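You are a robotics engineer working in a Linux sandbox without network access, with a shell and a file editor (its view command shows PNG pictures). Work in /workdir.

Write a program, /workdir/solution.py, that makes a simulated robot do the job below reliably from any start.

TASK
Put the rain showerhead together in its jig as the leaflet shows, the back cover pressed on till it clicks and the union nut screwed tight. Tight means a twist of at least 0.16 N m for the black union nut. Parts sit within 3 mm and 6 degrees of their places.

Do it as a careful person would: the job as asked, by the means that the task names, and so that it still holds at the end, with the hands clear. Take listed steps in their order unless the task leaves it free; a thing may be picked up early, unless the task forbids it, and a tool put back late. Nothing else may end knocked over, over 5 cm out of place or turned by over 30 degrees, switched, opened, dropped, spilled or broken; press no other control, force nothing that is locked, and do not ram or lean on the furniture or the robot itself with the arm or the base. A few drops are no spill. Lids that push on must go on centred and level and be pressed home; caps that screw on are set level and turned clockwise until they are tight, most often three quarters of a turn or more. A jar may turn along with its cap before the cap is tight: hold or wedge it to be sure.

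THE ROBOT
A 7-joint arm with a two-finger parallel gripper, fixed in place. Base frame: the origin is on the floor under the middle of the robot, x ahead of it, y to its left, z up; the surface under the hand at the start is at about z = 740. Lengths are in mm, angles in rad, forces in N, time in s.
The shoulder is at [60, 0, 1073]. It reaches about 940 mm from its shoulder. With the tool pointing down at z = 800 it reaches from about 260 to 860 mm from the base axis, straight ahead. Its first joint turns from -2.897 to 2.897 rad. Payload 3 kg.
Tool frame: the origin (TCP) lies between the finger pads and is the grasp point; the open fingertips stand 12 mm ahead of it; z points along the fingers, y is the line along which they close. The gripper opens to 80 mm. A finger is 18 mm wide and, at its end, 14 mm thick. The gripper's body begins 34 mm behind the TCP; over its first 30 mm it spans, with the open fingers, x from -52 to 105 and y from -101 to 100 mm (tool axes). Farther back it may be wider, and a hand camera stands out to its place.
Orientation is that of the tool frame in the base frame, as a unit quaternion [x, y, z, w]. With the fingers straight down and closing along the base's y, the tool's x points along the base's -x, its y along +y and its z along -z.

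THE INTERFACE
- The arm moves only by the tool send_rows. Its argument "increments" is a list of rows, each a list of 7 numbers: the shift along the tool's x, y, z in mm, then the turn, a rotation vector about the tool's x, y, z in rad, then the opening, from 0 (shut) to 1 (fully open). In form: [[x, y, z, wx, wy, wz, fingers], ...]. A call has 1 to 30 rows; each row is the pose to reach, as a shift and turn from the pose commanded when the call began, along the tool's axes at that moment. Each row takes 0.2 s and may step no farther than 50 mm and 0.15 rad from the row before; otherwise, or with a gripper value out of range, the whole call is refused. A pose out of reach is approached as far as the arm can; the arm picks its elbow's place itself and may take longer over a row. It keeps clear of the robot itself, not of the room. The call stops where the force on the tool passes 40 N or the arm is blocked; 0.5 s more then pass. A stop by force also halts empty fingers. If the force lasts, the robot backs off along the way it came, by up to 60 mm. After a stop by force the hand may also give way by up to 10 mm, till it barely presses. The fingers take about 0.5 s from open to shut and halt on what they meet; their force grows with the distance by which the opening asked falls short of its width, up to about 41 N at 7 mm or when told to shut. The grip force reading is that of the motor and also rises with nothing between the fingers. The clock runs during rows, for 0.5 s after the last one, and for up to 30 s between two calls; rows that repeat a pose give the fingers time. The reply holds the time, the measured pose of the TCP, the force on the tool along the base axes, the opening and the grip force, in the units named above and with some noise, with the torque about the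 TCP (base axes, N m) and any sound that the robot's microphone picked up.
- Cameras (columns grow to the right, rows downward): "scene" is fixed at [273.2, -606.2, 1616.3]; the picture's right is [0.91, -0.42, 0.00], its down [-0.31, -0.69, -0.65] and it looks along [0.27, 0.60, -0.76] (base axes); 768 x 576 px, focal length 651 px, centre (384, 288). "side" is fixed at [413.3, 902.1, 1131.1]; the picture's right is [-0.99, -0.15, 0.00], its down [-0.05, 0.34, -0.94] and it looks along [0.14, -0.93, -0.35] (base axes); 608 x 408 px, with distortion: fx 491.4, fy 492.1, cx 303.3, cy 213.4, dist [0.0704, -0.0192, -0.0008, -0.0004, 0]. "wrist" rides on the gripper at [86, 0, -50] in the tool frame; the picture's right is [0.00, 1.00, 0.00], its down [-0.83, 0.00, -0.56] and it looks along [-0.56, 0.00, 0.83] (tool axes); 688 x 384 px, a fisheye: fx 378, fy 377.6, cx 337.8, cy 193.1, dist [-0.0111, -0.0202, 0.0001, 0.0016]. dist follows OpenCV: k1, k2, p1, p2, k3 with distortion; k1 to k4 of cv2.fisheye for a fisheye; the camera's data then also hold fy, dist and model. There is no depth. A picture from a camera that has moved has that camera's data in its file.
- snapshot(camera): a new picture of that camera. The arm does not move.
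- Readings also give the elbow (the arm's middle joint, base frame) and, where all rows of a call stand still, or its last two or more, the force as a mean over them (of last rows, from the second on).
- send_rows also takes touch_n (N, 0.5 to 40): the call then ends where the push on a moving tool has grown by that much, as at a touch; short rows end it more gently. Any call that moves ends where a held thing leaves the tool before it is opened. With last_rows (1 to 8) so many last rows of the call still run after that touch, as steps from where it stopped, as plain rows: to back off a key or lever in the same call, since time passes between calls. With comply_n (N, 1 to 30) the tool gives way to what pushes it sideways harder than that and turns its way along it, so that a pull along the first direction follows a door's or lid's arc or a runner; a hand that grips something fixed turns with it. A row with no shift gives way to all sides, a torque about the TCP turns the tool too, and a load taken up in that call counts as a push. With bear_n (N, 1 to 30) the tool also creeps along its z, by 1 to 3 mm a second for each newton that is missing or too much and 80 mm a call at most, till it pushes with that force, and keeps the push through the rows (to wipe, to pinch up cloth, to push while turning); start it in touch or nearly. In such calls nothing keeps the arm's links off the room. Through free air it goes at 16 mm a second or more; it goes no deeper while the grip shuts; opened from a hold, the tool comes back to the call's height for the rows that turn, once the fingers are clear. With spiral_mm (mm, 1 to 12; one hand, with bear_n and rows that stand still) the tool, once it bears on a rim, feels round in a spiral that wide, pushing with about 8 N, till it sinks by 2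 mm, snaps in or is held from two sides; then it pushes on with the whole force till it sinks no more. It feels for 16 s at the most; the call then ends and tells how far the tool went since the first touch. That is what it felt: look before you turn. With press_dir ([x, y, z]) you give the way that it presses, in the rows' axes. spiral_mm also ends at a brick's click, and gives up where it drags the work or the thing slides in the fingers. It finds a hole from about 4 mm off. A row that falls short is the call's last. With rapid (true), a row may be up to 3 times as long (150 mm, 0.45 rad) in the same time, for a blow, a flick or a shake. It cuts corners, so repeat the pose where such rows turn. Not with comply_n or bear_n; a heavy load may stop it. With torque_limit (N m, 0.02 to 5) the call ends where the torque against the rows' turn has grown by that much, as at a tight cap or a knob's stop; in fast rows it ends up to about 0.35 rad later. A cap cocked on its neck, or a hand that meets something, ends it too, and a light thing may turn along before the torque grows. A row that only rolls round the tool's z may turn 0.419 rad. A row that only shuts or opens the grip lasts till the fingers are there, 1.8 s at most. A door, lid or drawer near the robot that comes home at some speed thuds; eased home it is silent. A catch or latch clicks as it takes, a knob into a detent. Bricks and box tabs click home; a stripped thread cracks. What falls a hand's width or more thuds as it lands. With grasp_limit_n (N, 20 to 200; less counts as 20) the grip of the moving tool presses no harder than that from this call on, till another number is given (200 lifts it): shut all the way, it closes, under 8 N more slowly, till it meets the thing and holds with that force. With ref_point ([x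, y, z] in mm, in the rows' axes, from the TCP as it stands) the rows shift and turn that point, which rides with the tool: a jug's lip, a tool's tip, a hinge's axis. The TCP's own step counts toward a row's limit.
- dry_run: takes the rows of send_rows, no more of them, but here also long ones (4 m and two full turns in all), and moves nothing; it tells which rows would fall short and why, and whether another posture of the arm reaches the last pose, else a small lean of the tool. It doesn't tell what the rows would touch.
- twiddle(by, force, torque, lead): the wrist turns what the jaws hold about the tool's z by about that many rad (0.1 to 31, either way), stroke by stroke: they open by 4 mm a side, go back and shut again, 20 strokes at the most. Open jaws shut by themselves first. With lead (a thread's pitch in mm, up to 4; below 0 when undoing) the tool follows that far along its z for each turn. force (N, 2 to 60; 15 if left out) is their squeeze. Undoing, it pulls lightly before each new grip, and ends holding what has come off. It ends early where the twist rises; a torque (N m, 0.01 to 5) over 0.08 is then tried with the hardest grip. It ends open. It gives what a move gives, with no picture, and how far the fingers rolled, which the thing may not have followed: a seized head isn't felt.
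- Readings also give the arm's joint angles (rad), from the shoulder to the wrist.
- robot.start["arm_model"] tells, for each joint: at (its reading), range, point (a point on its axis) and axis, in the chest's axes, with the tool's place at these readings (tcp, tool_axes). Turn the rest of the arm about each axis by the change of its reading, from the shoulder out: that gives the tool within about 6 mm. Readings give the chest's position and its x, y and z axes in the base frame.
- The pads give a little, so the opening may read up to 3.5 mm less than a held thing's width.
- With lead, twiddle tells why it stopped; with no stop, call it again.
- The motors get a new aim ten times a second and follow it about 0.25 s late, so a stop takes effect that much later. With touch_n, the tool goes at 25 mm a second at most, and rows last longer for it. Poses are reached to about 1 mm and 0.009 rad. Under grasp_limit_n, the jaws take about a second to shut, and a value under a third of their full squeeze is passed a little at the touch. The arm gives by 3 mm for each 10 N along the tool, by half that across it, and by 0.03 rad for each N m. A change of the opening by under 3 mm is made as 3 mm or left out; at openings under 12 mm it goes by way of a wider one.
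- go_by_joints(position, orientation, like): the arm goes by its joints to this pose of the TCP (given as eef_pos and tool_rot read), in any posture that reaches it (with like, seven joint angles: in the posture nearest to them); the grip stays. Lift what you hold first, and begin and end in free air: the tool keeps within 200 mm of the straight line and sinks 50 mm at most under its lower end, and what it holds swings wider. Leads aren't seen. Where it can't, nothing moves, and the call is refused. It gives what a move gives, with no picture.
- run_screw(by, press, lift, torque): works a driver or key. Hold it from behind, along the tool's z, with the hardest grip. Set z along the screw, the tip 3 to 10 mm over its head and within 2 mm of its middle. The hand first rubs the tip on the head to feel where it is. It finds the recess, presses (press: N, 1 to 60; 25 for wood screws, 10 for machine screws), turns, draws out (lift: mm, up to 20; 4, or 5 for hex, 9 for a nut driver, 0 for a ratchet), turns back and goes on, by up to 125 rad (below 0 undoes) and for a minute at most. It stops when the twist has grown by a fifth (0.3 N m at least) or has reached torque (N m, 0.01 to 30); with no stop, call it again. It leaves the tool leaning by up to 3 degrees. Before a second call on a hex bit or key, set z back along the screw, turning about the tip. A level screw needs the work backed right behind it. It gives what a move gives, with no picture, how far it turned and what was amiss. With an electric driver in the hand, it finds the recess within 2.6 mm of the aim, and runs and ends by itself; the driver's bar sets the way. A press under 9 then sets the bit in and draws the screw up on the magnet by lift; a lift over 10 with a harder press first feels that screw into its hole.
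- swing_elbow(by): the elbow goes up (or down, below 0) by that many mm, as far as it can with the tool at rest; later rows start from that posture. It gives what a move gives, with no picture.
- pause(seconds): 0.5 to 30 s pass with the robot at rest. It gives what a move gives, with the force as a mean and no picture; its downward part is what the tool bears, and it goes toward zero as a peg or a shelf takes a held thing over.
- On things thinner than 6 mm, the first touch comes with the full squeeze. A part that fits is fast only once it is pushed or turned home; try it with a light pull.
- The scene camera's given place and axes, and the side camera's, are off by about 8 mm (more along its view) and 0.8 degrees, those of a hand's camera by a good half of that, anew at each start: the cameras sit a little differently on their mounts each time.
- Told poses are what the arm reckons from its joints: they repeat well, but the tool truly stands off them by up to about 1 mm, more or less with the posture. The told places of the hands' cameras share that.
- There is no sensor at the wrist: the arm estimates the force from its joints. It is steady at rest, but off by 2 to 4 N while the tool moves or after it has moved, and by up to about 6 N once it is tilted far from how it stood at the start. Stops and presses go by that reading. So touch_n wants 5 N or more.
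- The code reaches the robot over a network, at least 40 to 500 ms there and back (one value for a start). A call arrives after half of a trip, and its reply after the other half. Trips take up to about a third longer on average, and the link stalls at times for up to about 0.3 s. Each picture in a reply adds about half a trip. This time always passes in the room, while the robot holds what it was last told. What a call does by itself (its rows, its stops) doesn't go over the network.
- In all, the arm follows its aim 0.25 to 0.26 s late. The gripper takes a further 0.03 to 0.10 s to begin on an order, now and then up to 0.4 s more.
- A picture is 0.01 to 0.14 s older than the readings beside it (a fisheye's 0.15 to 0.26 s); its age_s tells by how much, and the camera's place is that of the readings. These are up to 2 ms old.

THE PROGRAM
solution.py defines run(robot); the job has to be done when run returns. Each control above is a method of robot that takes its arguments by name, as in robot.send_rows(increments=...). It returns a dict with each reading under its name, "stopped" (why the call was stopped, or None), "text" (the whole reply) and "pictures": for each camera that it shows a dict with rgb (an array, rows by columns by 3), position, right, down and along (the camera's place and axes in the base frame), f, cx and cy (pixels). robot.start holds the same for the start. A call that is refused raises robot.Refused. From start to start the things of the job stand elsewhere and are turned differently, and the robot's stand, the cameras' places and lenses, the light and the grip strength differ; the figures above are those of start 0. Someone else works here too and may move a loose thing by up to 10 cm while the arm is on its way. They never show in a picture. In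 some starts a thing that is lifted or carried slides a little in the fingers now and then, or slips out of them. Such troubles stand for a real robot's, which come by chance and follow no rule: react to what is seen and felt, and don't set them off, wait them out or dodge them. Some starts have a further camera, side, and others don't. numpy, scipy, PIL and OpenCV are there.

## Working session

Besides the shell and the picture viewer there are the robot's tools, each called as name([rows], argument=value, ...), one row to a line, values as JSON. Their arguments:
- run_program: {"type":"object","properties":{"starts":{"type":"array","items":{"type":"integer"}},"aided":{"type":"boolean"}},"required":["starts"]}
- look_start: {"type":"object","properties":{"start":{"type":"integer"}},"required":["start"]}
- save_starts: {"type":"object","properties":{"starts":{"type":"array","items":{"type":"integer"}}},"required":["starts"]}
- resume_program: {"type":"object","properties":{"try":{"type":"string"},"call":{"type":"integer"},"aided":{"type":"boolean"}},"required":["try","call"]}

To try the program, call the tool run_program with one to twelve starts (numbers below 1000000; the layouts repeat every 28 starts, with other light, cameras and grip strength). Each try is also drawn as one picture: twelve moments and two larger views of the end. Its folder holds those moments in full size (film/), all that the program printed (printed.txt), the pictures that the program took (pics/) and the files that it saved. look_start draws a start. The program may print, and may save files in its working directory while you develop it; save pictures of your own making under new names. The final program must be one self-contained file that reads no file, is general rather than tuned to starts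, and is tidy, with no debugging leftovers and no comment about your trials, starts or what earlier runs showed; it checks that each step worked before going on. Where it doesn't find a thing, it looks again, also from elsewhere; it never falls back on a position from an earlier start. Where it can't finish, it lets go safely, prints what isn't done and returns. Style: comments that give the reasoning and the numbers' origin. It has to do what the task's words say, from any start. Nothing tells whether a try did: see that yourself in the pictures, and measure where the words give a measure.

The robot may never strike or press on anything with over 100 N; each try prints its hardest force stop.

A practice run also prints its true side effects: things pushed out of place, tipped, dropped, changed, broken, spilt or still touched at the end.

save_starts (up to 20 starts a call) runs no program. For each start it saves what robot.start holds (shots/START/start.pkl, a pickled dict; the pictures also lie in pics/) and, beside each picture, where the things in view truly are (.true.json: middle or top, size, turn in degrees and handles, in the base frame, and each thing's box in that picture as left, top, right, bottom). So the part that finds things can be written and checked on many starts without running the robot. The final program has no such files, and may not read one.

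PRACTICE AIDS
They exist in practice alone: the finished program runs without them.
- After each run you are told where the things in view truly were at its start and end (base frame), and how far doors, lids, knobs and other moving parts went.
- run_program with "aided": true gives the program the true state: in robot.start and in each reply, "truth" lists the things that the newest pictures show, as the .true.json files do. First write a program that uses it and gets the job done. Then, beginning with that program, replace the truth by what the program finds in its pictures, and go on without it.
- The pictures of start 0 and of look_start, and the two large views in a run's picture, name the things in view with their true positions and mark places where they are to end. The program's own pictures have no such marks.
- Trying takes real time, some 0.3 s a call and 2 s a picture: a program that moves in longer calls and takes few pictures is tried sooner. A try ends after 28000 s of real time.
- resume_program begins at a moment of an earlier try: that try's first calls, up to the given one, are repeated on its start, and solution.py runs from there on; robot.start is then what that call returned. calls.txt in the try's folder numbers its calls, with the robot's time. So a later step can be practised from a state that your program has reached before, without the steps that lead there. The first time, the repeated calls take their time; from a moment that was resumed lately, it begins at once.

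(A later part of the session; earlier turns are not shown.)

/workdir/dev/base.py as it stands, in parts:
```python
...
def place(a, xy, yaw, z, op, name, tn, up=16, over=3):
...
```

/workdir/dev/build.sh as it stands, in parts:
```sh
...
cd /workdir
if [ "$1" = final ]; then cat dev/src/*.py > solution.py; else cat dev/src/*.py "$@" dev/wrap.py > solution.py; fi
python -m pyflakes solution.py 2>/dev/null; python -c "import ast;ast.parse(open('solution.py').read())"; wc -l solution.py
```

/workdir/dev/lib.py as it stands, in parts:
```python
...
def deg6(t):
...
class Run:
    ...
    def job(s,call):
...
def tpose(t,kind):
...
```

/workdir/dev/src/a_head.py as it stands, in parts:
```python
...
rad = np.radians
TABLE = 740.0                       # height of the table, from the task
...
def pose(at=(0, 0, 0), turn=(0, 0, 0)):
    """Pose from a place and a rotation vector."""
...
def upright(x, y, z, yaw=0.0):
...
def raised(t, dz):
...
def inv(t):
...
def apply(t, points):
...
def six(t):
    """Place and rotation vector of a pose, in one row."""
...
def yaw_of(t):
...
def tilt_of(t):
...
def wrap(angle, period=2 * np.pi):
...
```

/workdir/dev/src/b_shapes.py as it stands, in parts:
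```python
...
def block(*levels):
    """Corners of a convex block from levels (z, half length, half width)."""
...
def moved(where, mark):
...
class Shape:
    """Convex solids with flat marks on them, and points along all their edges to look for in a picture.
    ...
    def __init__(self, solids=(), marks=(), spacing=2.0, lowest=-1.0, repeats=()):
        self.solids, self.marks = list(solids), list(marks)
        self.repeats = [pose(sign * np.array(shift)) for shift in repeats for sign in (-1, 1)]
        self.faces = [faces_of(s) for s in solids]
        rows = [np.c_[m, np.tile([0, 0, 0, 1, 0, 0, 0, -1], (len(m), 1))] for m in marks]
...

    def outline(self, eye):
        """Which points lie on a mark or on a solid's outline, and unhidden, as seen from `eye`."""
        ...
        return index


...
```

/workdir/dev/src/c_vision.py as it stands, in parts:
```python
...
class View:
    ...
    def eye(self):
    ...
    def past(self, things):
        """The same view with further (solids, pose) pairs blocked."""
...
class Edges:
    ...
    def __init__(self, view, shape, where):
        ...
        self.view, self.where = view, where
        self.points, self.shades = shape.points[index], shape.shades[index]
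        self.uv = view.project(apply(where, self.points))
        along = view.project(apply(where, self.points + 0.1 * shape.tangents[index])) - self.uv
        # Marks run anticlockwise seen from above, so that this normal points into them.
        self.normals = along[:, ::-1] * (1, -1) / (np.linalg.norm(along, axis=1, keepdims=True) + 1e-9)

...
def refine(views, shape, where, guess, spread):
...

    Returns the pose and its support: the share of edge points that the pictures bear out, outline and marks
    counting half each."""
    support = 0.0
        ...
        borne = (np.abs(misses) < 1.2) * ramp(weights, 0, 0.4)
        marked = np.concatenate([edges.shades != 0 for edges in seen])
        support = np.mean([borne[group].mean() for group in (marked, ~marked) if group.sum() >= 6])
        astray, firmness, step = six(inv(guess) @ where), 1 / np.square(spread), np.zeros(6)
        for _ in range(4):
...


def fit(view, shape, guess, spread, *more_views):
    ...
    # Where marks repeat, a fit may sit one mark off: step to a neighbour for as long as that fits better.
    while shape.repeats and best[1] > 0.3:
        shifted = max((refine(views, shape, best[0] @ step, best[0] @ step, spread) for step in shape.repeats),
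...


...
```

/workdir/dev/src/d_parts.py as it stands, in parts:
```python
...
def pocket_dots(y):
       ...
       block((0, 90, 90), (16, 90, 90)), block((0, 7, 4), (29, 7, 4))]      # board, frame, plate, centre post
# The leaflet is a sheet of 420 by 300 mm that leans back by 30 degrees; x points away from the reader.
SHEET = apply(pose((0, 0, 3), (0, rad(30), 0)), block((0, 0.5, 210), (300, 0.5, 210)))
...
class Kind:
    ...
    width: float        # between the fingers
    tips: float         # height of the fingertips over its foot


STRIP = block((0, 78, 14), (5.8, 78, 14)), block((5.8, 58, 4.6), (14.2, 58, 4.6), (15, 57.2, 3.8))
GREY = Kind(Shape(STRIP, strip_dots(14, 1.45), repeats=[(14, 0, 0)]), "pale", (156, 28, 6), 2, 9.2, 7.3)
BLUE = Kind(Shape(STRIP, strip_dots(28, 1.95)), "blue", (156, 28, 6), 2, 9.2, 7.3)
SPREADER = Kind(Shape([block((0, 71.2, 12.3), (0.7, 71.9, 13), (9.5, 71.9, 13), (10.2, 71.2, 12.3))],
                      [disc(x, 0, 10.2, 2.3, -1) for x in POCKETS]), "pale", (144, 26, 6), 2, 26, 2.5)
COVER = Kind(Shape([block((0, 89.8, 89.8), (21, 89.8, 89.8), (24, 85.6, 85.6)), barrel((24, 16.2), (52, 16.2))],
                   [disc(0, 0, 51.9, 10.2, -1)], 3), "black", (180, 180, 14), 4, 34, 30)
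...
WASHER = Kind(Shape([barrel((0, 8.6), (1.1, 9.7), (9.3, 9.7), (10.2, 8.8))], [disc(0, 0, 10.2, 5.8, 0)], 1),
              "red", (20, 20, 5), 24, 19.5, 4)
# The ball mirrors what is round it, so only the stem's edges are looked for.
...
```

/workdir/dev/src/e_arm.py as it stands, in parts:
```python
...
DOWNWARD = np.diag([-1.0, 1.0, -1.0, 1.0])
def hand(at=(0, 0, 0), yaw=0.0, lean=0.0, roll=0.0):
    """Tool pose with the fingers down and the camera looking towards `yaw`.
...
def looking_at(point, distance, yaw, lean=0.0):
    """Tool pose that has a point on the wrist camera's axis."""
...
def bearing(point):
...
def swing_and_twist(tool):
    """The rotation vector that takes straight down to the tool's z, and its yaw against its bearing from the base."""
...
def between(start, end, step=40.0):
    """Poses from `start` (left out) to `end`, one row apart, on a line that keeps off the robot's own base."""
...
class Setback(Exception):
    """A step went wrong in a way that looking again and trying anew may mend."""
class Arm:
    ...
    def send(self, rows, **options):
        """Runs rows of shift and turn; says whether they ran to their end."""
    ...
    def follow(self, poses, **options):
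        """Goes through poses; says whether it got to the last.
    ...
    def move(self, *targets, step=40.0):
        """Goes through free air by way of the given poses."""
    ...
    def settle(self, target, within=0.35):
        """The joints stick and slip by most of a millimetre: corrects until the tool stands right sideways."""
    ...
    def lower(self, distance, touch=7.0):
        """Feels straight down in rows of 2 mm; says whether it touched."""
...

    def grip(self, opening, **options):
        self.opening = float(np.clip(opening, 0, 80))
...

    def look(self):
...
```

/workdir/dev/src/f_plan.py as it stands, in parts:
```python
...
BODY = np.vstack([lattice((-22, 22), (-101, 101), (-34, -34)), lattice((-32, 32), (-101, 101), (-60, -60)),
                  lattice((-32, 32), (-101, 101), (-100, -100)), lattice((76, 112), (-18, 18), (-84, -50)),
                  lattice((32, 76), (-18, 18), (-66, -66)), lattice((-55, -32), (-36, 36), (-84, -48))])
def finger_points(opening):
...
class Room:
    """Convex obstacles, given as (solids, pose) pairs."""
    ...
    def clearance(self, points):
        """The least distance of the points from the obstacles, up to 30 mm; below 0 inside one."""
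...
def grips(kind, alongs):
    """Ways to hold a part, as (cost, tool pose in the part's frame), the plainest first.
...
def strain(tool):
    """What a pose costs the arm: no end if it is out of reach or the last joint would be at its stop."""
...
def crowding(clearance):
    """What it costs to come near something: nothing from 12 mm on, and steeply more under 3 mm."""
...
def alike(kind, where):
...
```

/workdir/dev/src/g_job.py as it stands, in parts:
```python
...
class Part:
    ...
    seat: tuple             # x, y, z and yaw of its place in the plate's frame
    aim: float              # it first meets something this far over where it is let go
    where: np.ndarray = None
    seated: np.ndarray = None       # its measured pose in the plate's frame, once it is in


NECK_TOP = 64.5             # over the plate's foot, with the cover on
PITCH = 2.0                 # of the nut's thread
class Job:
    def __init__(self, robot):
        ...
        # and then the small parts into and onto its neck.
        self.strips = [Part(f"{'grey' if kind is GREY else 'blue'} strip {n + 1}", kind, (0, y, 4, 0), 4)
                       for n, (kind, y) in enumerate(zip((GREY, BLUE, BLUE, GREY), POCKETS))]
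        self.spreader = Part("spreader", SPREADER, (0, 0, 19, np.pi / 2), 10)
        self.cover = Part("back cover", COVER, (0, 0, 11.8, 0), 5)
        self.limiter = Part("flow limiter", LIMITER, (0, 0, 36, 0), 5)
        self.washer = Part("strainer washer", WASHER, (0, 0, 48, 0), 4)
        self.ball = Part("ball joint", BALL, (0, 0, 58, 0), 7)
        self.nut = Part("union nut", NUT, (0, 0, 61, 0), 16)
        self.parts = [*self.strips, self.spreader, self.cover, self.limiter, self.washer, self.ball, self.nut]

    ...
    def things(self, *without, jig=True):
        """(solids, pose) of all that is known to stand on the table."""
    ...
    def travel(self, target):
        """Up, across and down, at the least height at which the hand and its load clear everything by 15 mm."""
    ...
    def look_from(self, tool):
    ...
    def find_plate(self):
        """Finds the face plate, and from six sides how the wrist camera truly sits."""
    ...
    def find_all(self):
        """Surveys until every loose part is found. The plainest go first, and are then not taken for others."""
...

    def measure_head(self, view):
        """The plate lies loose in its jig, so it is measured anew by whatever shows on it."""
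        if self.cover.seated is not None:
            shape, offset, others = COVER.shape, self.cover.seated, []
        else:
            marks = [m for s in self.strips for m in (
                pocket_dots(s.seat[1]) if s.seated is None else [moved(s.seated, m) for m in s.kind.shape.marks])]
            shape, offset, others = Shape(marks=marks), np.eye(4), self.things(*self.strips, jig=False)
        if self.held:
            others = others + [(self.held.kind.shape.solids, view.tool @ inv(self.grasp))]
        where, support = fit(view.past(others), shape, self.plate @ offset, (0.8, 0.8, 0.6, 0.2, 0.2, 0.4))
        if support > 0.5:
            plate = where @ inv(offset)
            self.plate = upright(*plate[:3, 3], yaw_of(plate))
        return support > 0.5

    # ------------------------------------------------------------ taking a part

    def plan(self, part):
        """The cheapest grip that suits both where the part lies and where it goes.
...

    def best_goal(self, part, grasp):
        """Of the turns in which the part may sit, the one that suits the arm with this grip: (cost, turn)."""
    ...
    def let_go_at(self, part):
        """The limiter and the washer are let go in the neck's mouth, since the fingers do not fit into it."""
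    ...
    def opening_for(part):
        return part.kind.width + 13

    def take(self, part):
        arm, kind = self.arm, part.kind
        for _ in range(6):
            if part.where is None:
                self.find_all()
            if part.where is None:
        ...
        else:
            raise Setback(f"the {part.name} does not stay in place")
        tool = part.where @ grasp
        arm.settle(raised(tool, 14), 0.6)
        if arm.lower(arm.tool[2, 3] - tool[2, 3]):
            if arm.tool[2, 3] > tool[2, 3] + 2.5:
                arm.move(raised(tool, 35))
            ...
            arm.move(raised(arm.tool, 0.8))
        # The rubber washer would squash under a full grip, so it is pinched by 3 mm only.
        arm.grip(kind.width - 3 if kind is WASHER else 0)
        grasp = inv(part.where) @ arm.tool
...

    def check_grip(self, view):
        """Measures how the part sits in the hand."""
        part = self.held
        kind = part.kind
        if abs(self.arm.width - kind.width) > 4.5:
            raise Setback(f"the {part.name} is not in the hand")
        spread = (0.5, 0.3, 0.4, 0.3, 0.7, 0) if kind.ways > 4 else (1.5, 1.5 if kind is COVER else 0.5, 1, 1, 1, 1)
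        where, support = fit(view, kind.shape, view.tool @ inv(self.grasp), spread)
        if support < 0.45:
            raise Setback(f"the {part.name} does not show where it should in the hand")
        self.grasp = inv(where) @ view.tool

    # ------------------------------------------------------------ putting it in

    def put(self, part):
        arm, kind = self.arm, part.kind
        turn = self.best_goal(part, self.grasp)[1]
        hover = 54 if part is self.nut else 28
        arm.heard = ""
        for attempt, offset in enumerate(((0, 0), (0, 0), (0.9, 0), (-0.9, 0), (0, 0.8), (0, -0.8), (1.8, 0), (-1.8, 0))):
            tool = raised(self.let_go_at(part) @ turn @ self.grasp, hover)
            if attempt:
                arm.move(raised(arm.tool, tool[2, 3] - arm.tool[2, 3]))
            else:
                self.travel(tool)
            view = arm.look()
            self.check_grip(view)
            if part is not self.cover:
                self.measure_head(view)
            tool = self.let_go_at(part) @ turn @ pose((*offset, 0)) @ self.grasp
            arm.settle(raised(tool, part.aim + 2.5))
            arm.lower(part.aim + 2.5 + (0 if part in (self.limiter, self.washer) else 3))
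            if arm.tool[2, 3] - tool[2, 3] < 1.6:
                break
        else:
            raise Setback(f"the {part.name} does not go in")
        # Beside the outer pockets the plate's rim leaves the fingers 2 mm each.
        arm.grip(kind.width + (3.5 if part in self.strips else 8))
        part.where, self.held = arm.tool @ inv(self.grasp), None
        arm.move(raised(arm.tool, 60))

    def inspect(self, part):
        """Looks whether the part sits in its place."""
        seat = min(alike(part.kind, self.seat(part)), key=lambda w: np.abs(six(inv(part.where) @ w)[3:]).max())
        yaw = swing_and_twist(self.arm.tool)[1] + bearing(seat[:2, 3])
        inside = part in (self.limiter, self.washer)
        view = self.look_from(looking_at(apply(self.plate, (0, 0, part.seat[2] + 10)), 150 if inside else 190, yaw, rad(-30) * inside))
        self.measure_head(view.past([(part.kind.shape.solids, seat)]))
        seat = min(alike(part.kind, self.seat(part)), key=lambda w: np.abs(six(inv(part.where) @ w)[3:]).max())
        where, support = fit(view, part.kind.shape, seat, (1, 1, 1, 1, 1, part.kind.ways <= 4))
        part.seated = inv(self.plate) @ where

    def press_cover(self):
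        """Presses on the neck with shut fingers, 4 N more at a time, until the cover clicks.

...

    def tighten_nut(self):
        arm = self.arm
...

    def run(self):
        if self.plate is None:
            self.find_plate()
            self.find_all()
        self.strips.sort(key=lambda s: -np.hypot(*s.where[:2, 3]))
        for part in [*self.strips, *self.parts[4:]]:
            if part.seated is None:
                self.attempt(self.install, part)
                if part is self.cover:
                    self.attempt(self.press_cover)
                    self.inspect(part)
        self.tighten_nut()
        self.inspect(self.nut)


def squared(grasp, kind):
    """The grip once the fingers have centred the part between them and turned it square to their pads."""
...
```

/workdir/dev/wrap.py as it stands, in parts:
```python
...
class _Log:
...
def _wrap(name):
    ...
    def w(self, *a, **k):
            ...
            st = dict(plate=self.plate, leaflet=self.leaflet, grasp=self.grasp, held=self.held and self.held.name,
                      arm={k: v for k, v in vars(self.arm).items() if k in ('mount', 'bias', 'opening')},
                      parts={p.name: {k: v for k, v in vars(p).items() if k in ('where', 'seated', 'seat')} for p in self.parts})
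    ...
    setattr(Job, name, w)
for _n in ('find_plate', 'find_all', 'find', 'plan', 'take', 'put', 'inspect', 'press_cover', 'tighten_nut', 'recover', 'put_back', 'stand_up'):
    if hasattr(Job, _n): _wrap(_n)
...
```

```bash
cd /workdir; python - <<'E'
def sub(p,a,b,new):
    s=open(p).read(); i=s.index(a); j=s.index(b,i) if b else len(s); open(p,'w').write(s[:i]+new+s[j:])
def rep(p,a,b):
    s=open(p).read(); assert a in s,a; open(p,'w').write(s.replace(a,b))
B='dev/src/b_shapes.py'; C='dev/src/c_vision.py'; D='dev/src/d_parts.py'; E_='dev/src/e_arm.py'; G='dev/src/g_job.py'
rep(B,"        self.solids, self.marks = list(solids), list(marks)\n","        self.solids, self.marks, self.spacing = list(solids), list(marks), spacing\n")
rep(B,"    def outline(self, eye):",'''    def narrowed(self, factor):
        """The shape squeezed along its y."""
        return Shape([s * (1, factor, 1) for s in self.solids],
                     [m * (1, factor, 1, 1, factor, 1, 1) for m in self.marks], self.spacing)

    def outline(self, eye):''')
# support: ends count as a group of their own
rep(C,"        self.points, self.shades = shape.points[index], shape.shades[index]\n","""        self.points, self.shades = shape.points[index], shape.shades[index]
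        # Marks, edges along x and other edges each have an equal say, however few their points.
        self.groups = np.where(self.shades != 0, 0, 1 + (np.abs(shape.tangents[index, 0]) < 0.7))
""")
rep(C,"""        marked = np.concatenate([edges.shades != 0 for edges in seen])
        support = np.mean([borne[group].mean() for group in (marked, ~marked) if group.sum() >= 6])
""","""        groups = np.concatenate([edges.groups for edges in seen])
        support = np.mean([borne[groups == g].mean() for g in range(3) if (groups == g).sum() >= 4])
""")
rep(C,"""the share of edge points that the pictures bear out, outline and marks
    counting half each.""","the share of edge points that the pictures bear out.")
rep(C,"    while shape.repeats and best[1] > 0.3:","    while shape.repeats and spread[0] > 2 and best[1] > 0.3:")
sub(D,"JIG = [","# The leaflet is",'''RIM = 15.5                          # height of the plate's rim over its foot
# The jig's board and frame, then the plate: its floor with the pockets, its centre post and the four sides of its rim.
JIG = [block((-10, 108, 108), (0, 108, 108)), block((0, 100, 100), (7, 100, 100)), block((0, 7, 4), (29, 7, 4)),
       *[apply(upright(0, 0, 0, k * np.pi / 2), block((0, 3, 90), (RIM, 3, 90)) + (87, 0, 0)) for k in range(4)]]
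''')
rep(D,"its floor with the pockets, its centre post and","its centre post and")
rep(D,"    tips: float         # height of the fingertips over its foot\n","    tips: float         # height of the fingertips over its foot\n    soft: bool = False  # it narrows in the grip\n")
rep(D,"2, 9.2, 7.3)","2, 9.2, 7.8, soft=True)")
rep(D,'"red", (20, 20, 5), 24, 19.5, 4)','"red", (20, 20, 5), 24, 19.4, 4, soft=True)')
rep(E_,"    def grip(self, opening, **options):",'''    def press(self, enough):
        """Pushes straight down, 3 N more at a time, until enough() or the arm's own limit; then lets up.

        Pushing down, the arm also pushes outward with a third of the force, so each step takes that back.
        It gives by about 2 N per mm downward and 4 N per mm sideways."""
        zero, gone = np.array(self.reading["ft_force"]), np.zeros(3)
        while not enough() and gone[2] > -26:
            step = np.r_[(self.reading["ft_force"] - zero)[:2] / 4, -1.5] - 0.4 * upright(0, 0, 0, bearing(self.tool[:2, 3]))[:3, 0]
            gone += step
            if not self.send([np.r_[step @ self.tool[:3, :3], 0, 0, 0]] * 3):
                gone[:] = 0         # after a stop by force the arm has let up by itself
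                break
        back = -gone @ self.tool[:3, :3]
        self.send([np.r_[back * f, 0, 0, 0] for f in np.linspace(0.2, 1, 5)])

    def grip(self, opening, **options):''')
sub(G,"    def measure_head(self, view):","    # ------------------------------------------------------------ taking",'''    def measure_head(self, view):
        """The plate lies loose in its jig, so it is measured anew by whatever shows on it."""
        if self.cover.seated is not None:
            shape, offset, others = COVER.shape, self.cover.seated, self.things(*self.parts[:8], jig=False)
        else:
            marks = [m for s in self.strips for m in (
                pocket_dots(s.seat[1]) if s.seated is None else [moved(s.seated, m) for m in s.kind.shape.marks])]
            shape, offset, others = Shape(marks=marks), np.eye(4), self.things(*self.strips, jig=False)
        if self.held:
            others = others + [(self.held.kind.shape.solids, view.tool @ inv(self.grasp))]
        where, support = fit(view.past(others), shape, self.plate @ offset, (0.8, 0.8, 0.1, 0.03, 0.03, 0.4))
        if support > 0.5:
            plate = where @ inv(offset)
            self.plate = upright(*plate[:2, 3], self.plate[2, 3], yaw_of(plate))
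        return support > 0.5

''')
sub(G,"    def plan(self, part):","    def best_goal(",'''    def room_for(self, part):
        """A function that tells how much room a tool pose leaves the hand and its fingers, opened for the part."""
        everything, others = Room(self.things()), Room(self.things(part))
        fingers = finger_points(self.opening_for(part))

        def room(tool):
            body = apply(tool, BODY)
            return min(everything.clearance(body), body[:, 2].min() - TABLE, others.clearance(apply(tool, fingers)))
        return room

    def plan(self, part):
        """The cheapest grip that suits both where the part lies and where it goes.

        Returns the part's pose, turned as the grip needs it, and the tool's pose in that frame."""
        kind, room = part.kind, self.room_for(part)
        # The inner strips pass the centre post, so they are held beside their middle.
        alongs = {GREY: (0, -22, 22, -44, 44), BLUE: (-22, 22, -44, 44), SPREADER: (0, -42, 42)}.get(kind, (0,))
        best = np.inf, None, None
        for cost, grasp in grips(kind, alongs):
            if cost >= best[0]:
                break
            cost += self.best_goal(part, grasp)[0]
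            for where in alike(kind, part.where):
                tool = where @ grasp
                if cost + strain(tool) < best[0]:
                    best = min(best, (cost + strain(tool) + crowding(room(tool)), where, grasp), key=lambda b: b[0])
        if best[1] is None:
            raise Setback(f"the {part.name} is out of reach")
        return best[1:]

    def slide_clear(self, part, grasp):
        """Slides a long part that lies too close to something for this grip, under the shut fingertips."""
        arm, room, others = self.arm, self.room_for(part), Room(self.things(part))
        outline = apply(part.where, part.kind.shape.points)
        ways = [pose(apply(part.where @ upright(0, 0, 0, a), (d, 0, 0)) - part.where[:3, 3])
                for d in (12, 24) for a in rad(np.arange(0, 360, 30))]
        way = max(ways, key=lambda w: min(room(w @ part.where @ grasp), others.clearance(apply(w, outline)) + 3, 10))
        top = (*part.where[:2, 3], outline[:, 2].max() + 12)
        tools = [hand(top, yaw_of(part.where) + turn, rad(lean)) for lean in (0, 15, -15, 30, -30) for turn in (np.pi / 2, -np.pi / 2)]
        tool = min(tools, key=lambda t: strain(t) + strain(way @ t) + tilt_of(t @ DOWNWARD)
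                   + crowding(min(others.clearance(apply(p, BODY)) for p in (t, way @ t))))
        arm.opening = 0
        self.travel(raised(tool, 12))
        arm.lower(18)
        tool = raised(arm.tool, -1.5)       # about 4 N
        arm.follow([tool, *between(tool, way @ tool, 3)])
        arm.move(raised(arm.tool, 40))
        part.where = way @ part.where

''')
rep(G,"        return part.kind.width + 13\n","        return part.kind.width + (9 if part.kind.ways == 2 else 13)\n")
rep(G,"        for _ in range(6):\n            if part.where is None:\n                self.find_all()","        for attempt in range(7):\n            if part.where is None:\n                self.find_all()")
rep(G,"""                    break
            else:
                break
        else:
            raise Setback(f"the {part.name} does not stay in place")""","""                    break
            else:
                if kind.ways > 2 or attempt > 3 or self.room_for(part)(part.where @ grasp) > 2:
                    break
                self.slide_clear(part, grasp)
        else:
            raise Setback(f"the {part.name} does not stay in place")""")
rep(G,"arm.grip(kind.width - 3 if","arm.grip(kind.width - 3.5 if")
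rep(G,"so it is pinched by 3 mm only","so it is only pinched")
sub(G,"    def check_grip(self, view):","    # ------------------------------------------------------------ putting",'''    def check_grip(self, view):
        """Measures how the part sits in the hand."""
        part, width = self.held, self.arm.width
        kind = part.kind
        if abs(width - kind.width) > 5.5:
            raise Setback(f"the {part.name} is not in the hand")
        shape = kind.shape.narrowed((width + 0.25) / kind.width) if kind.soft else kind.shape
        spread = np.array((0.5, 0.3, 0.3, 0.3, 0.7, 0) if kind.ways > 4 else (1.5, 1.5 if kind is COVER else 0.5, 0.5, 1, 1, 1))
        guess = view.tool @ inv(self.grasp)
        where, support = fit(view, shape, guess, spread)
        if support < 0.6:
            where, support = fit(view, shape, guess, spread + (3, 0, 3, 0, 5, 0))
        if support < 0.45:
            raise Setback(f"the {part.name} does not show where it should in the hand")
        self.grasp = inv(where) @ view.tool

''')
sub(G,"    def put(self, part):","    def tighten_nut(self):",'''    def put(self, part):
        arm, kind = self.arm, part.kind
        turn = self.best_goal(part, self.grasp)[1]
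        hover = 54 if part is self.nut else 28
        for attempt, offset in enumerate(((0, 0), (0, 0), (0.9, 0), (-0.9, 0), (0, 0.8), (0, -0.8), (1.8, 0), (-1.8, 0))):
            tool = raised(self.let_go_at(part) @ turn @ self.grasp, hover)
            if attempt:
                arm.move(raised(arm.tool, tool[2, 3] - arm.tool[2, 3]))
            else:
                self.travel(tool)
            view = arm.look()
            self.check_grip(view)
            if part is not self.cover:
                self.measure_head(view)
            tool = self.let_go_at(part) @ turn @ pose((*offset, 0)) @ self.grasp
            if part is self.nut:
                # The stem may lean: the nut's eye goes over its top first, and then takes it along to the middle.
                lean = apply(self.plate @ self.ball.seated, (0, 0, 44)) - self.plate[:3, 3]
                arm.settle(pose((*lean[:2], 19)) @ tool)
                if arm.lower(12):
                    continue
            arm.settle(raised(tool, part.aim + 2.5))
            arm.lower(part.aim + 5)
            if arm.tool[2, 3] - tool[2, 3] < part.slack:
                break
        else:
            raise Setback(f"the {part.name} does not go in")
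        if part in self.strips:
            # An opening finger would rub on the plate's rim and lift the plate, so the tips first rise over the rim.
            arm.move(raised(arm.tool, max(0, self.plate[2, 3] + RIM + 12.5 - arm.tool[2, 3])))
        arm.grip(kind.width + (3.5 if part in self.strips else 8))
        part.where, self.held = arm.tool @ inv(self.grasp), None
        arm.move(raised(arm.tool, 8), raised(arm.tool, 60))

    def inspect(self, part):
        """Looks whether the part sits in its place."""
        seat = min(alike(part.kind, self.seat(part)), key=lambda w: np.abs(six(inv(part.where) @ w)[3:]).max())
        offset = inv(self.plate) @ seat
        yaw = swing_and_twist(self.arm.tool)[1] + bearing(seat[:2, 3])
        inside = part in (self.limiter, self.washer)
        view = self.look_from(looking_at(apply(self.plate, (0, 0, part.seat[2] + 10)), 150 if inside else 190, yaw, rad(-30) * inside))
        self.measure_head(view.past([(part.kind.shape.solids, seat)]))
        where, support = fit(view, part.kind.shape, self.plate @ offset, (1, 1, 0.5, 1, 1, part.kind.ways <= 4))
        part.seated = inv(self.plate) @ where
        if part is not self.ball:
            part.seated = upright(*part.seated[:2, 3], part.seat[2], yaw_of(part.seated))

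    @property
    def clicked(self):
        """The cover clicks as it takes, and pops if it springs off again."""
        return self.arm.heard.rfind("snap") > self.arm.heard.rfind("pop")

    def press_cover(self):
        """Presses on the neck with shut fingers until the cover clicks.

        The push has to be central and straight: else one side goes down first, and the cover springs off again."""
        arm = self.arm
        top = apply(self.plate @ self.cover.seated, (0, 0, 54 if self.ball.seated is None else 92))
        tool = hand(top + (0, 0, 12), bearing(top))
        arm.opening = 0
        self.travel(raised(tool, 12))
        arm.settle(raised(tool, 5), 0.6)
        arm.lower(9)
        arm.press(lambda: self.clicked)
        arm.move(raised(arm.tool, 30))
        if not self.clicked:
            raise Setback("the back cover did not click")

''')
rep(G,"    aim: float              # it first meets something this far over where it is let go\n","    aim: float              # it first meets something this far over where it is let go\n    slack: float            # if it stops less than this far over that height, it has gone in\n")
rep(G,"(0, y, 4, 0), 4)","(0, y, 4, 0), 6, 3)")
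rep(G,"np.pi / 2), 10)","np.pi / 2), 10, 4)")
rep(G,"(0, 0, 11.8, 0), 5)","(0, 0, 11.5, 0), 5, 2.2)")
rep(G,"(0, 0, 36, 0), 5)","(0, 0, 36, 0), 5, 1.3)")
rep(G,"(0, 0, 48, 0), 4)","(0, 0, 48, 0), 4, 1.3)")
rep(G,"(0, 0, 58, 0), 7)","(0, 0, 58, 0), 7, 2.5)")
rep(G,"(0, 0, 61, 0), 16)","(0, 0, 61, 0), 4, 2.5)")
rep(G,"NECK_TOP = 64.5 ","NECK_TOP = 64.0 ")
sub(G,"    def run(self):","def squared(",'''    def run(self):
        if self.plate is None:
            self.find_plate()
            self.find_all()
        self.strips.sort(key=lambda s: -np.hypot(*s.where[:2, 3]))
        for part in [*self.strips, *self.parts[4:]]:
            if part.seated is None:
                self.attempt(self.install, part)
            if self.cover.seated is not None and not self.clicked:
                self.attempt(self.press_cover)
        self.tighten_nut()
        self.inspect(self.nut)


''')
rep('dev/wrap.py',"('mount', 'bias', 'opening')","('mount', 'bias', 'opening', 'heard')")
rep('dev/wrap.py',"'recover', ","'recover', 'slide_clear', ")
E
cat >> dev/lib.py <<'E'
def sub(p,a,b,new):
    p='/workdir/dev/src/'+p; s=open(p).read(); i=s.index(a); j=s.index(b,i) if b else len(s); open(p,'w').write(s[:i]+new+s[j:])
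def rep(p,a,b):
    p='/workdir/dev/src/'+p; s=open(p).read(); assert a in s,a; open(p,'w').write(s.replace(a,b))
E
dev/build.sh; cat > dev/t13.py <<'E'
exec(open('/workdir/dev/lib.py').read())
import re
for run in ('019_start1','019_start4','019_start2'):
    R=Run(run)
    for l in open(f'runs/{run}/dev.txt'):
        m=re.match(r'\s*(\d+) FIT (check_grip).*true (\w+) \[(.*?)\].*\[740',l)
        if not m: continue
        c=int(m[1]); v=R.view(c); j=R.job(c)
        if j.held is None: continue
        j.arm.reading=R.L[c-1][2]; w=v.tool@inv(j.grasp); t=min(v.truth,key=lambda t:np.linalg.norm(t['centre']-w[:3,3]))
        g=min(alike(j.held.kind,tpose(t,j.held.kind)),key=lambda u:abs(yaw_of(inv(u)@w))); j.grasp=inv(g)@v.tool
        f0=fit; S=[]
        def fit(*a): r=f0(*a); S.append(round(r[1],2)); return r
        j.check_grip(v); fit=f0
        print(run,c,m[3],S,deg6(inv(g)@v.tool@inv(j.grasp)).round(1))
E
python dev/t13.py | sed 's/np.float64//g'
```

```text
1259 solution.py
019_start1 38 grey [(0.84)] [ 1.9  0.3 -0.2  0.3 -0.6 -0.1]
019_start1 59 blue [(0.82)] [ 1.7  0.8 -0.2 -0.2 -0.7 -0.4]
019_start1 96 blue [(0.87)] [ 2.1 -0.1 -0.3  0.6 -0.5 -0.1]
019_start1 113 grey [(0.74)] [ 2.1  0.8 -0.2  0.2 -0.6 -0.7]
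019_start4 37 grey [(0.8)] [ 0.1 -0.6  0.6  3.4  0.3 -0.4]
019_start4 68 blue [(0.93)] [ 0.9  0.4  0.   0.4 -0.2  0. ]
019_start4 85 blue [(0.88)] [ 1.   0.4  0.2  0.6 -0.3 -0.4]
019_start4 103 grey [(0.69)] [-0.4  1.1 -0.3  0.4 -0.4 -0.2]
019_start2 37 grey [(0.7)] [ 0.1 -1.6  0.5 -2.8  0.5 -0. ]
019_start2 53 blue [(0.81)] [-0.2 -0.9  0.3 -0.1 -0.2 -0.1]
019_start2 76 blue [(0.86)] [ 1.  -1.4  0.3 -0.1 -0.4 -0.7]
019_start2 97 grey [(0.8)] [-0.  -1.1  0.3  0.1 -0.4  0.2]
019_start2 116 white [(0.84)] [ 0.1 -1.   0.2  0.2 -0.2 -0.3]
019_start2 143 shower [(0.85)] [ 1.  -0.6  0.3  0.1 -0.   0. ]
019_start2 194 green [(0.48), (0.47)] [ 1.6 -0.3  0.3  0.   1.9 -0. ]
019_start2 210 red [(1.0)] [ 0.9  0.1  0.2 -0.   0.7  0. ]
019_start2 238 chrome [(0.97)] [-0.  -0.   0.1 -0.1  0.4  0. ]
```

```bash
cd /workdir; ls; ls dev dev/src; wc -l dev/src/*.py; cat dev/build.sh; cat dev/wrap.py
```

```text
dev
pics
runs
shots
solution.py
start0
dev:
D.pkl
a.png
b.png
base.py
build.sh
cal1.py
cal2.py
cam.py
dim_ball.png
dim_blue.png
dim_cover.png
dim_green.png
dim_grey.png
dim_nut.png
dim_red.png
dim_white.png
lib.py
log.sh
m0.jpg
m1.jpg
m2.jpg
m3.jpg
m4.jpg
mont.py
mount_24.npy
mount_8.npy
o.png
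o1.txt
o2.txt
out.txt
plate_24.npy
plate_8.npy
sect.py
sheet.py
src
t1.py
t10.py
t11.py
t12.py
t13.py
t2.py
t3.py
t4.py
t5.py
t6.py
t7.py
t8.py
t9.py
tr.sh
wrap.py
x1.py
x24.npy
x_survey.py

dev/src:
a_head.py
b_shapes.py
c_vision.py
d_parts.py
e_arm.py
f_plan.py
g_job.py
   65 dev/src/a_head.py
   79 dev/src/b_shapes.py
  243 dev/src/c_vision.py
  110 dev/src/d_parts.py
  146 dev/src/e_arm.py
   72 dev/src/f_plan.py
  453 dev/src/g_job.py
 1168 total
#!/bin/bash
# build.sh [extra files]: dev build with call log;  build.sh final: plain build
cd /workdir
if [ "$1" = final ]; then cat dev/src/*.py > solution.py; else cat dev/src/*.py "$@" dev/wrap.py > solution.py; fi
python -m pyflakes solution.py 2>/dev/null; python -c "import ast;ast.parse(open('solution.py').read())"; wc -l solution.py


# ======== development only: records every call so that a try can be replayed offline
import pickle as _pk, time as _t, traceback as _tb, sys as _sys
_DEV = None
def _note(*a):
    print(*a, file=_DEV, flush=True)
def _d6(t):
    s = six(t); return '[' + ' '.join(f'{v:.1f}' for v in np.r_[s[:3], np.degrees(s[3:])]) + ']'
class _Log:
    def __init__(s, robot):
        s.r = robot; s.start = robot.start; s.Refused = robot.Refused; s.n = 0; s.truth = []
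        s.f = None if getattr(robot, 'replay', False) is True else open('log.pkl', 'wb')
        s.put('start', {}, robot.start)
    def put(s, name, kw, r):
        if r.get('truth') and name != 'send_rows': s.truth = r['truth']
        if s.f is None: return
        r2 = dict(r)
        if r.get('pictures'):
            r2['pictures'] = {c: {k: v for k, v in p.items() if k != 'rgb'} for c, p in r['pictures'].items()}
        _pk.dump((name, kw, r2), s.f); s.f.flush()
    def __getattr__(s, name):
        def call(**kw):
            r = getattr(s.r, name)(**kw); s.n += 1; s.put(name, kw, r)
            if name == 'send_rows':
                f = _sys._getframe(2); who = []
                while f and len(who) < 4:
                    if f.f_code.co_name not in ('follow', 'w', '<listcomp>'): who.append(f.f_code.co_name)
                    f = f.f_back
                opt = {k: v for k, v in kw.items() if k != 'increments'}
                _note(f"   {s.n} t={r['time']:.0f} {'<'.join(who[:3])} n={len(kw['increments'])} {opt or ''} p={r['eef_pos']} F={r['ft_force']} Mz={r['moment'][2]} w={r['grip_width']}/{r['grip_force']}",
                      r.get('heard', ''), ('STOP ' + r['stopped'][:90]) if r['stopped'] else '', 'OUT OF REACH' * ('out of reach' in r['text']))
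            return r
        return call
_fit = fit
_FITS = []
def fit(view, shape, guess, spread, *more):
    w, s = _fit(view, shape, guess, spread, *more)
    who = _sys._getframe(1).f_code.co_name
    _FITS.append((LOG.n, who, view, shape, guess, w, s))
    if getattr(LOG.r, 'replay', False) is not True: del _FITS[:]
    if who not in ('<genexpr>', '<listcomp>', 'find', 'plate_in'):
        t = ''
        if LOG.truth and who != 'measure_head':
            c = apply(w, (0, 0, max(q[:, 2].max() for q in shape.solids) / 2)) if shape.solids else w[:3, 3]
            b = min(LOG.truth, key=lambda u: np.linalg.norm(u['centre'] - c))
            t = f"est {c.round(1).tolist()} true {b['name'].split()[0]} {b['centre']} {b['yaw']} {b['tilt']} {b['foot_top_z']}"
        _note(f'  {LOG.n} FIT {who} s={s:.2f} d={_d6(inv(guess) @ w)} {t}')
    return w, s
def _wrap(name):
    f = getattr(Job, name)
    def w(self, *a, **k):
        _note(f'{LOG.n} {name}', *[p.name for p in a if isinstance(p, Part)])
        if LOG.f is not None:
            st = dict(plate=self.plate, leaflet=self.leaflet, grasp=self.grasp, held=self.held and self.held.name,
                      arm={k: v for k, v in vars(self.arm).items() if k in ('mount', 'bias', 'opening', 'heard')},
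                      parts={p.name: {k: v for k, v in vars(p).items() if k in ('where', 'seated', 'seat')} for p in self.parts})
            with open('states.pkl', 'ab') as sf: _pk.dump((LOG.n, name, st), sf)
        try: r = f(self, *a, **k)
        except Setback as e:
            _note(f'{LOG.n} SETBACK in {name}: {e}'); raise
        if name == 'plan': _note('   plan: part', _d6(r[0]), 'grasp', _d6(r[1] @ DOWNWARD), 'twist %.2f reach %.0f' % (swing_and_twist(r[0] @ r[1])[1], spare_reach(r[0] @ r[1])))
        if name == 'find': _note('   ->', r, a[0].where is not None and _d6(a[0].where))
        if name == 'inspect' and a[0].seated is not None: _note('   seated', _d6(a[0].seated))
        if name == 'find_plate': _note('   mount', _d6(self.arm.mount), 'plate', _d6(self.plate))
        return r
    setattr(Job, name, w)
for _n in ('find_plate', 'find_all', 'find', 'plan', 'take', 'put', 'inspect', 'press_cover', 'tighten_nut', 'recover', 'slide_clear', 'put_back', 'stand_up'):
    if hasattr(Job, _n): _wrap(_n)
def restore(robot, run, call):
    job = Job(robot); best = None
    with open(f'/workdir/runs/{run}/states.pkl', 'rb') as sf:
        try:
            while 1:
                n, name, st = _pk.load(sf)
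                if n <= call: best = st
        except EOFError: pass
    job.plate, job.leaflet, job.grasp = best['plate'], best['leaflet'], best['grasp']
    vars(job.arm).update(best['arm'])
    for p in job.parts:
        vars(p).update(best['parts'][p.name])
        if p.name == best['held']: job.held = p
    return job
_run = run
def run(robot):
    global LOG, _DEV
    _DEV = open('dev.txt', 'w')
    LOG = _Log(robot)
    try: _run(LOG)
    except Exception:
        _note(_tb.format_exc()); print(_tb.format_exc().splitlines()[-1])
```

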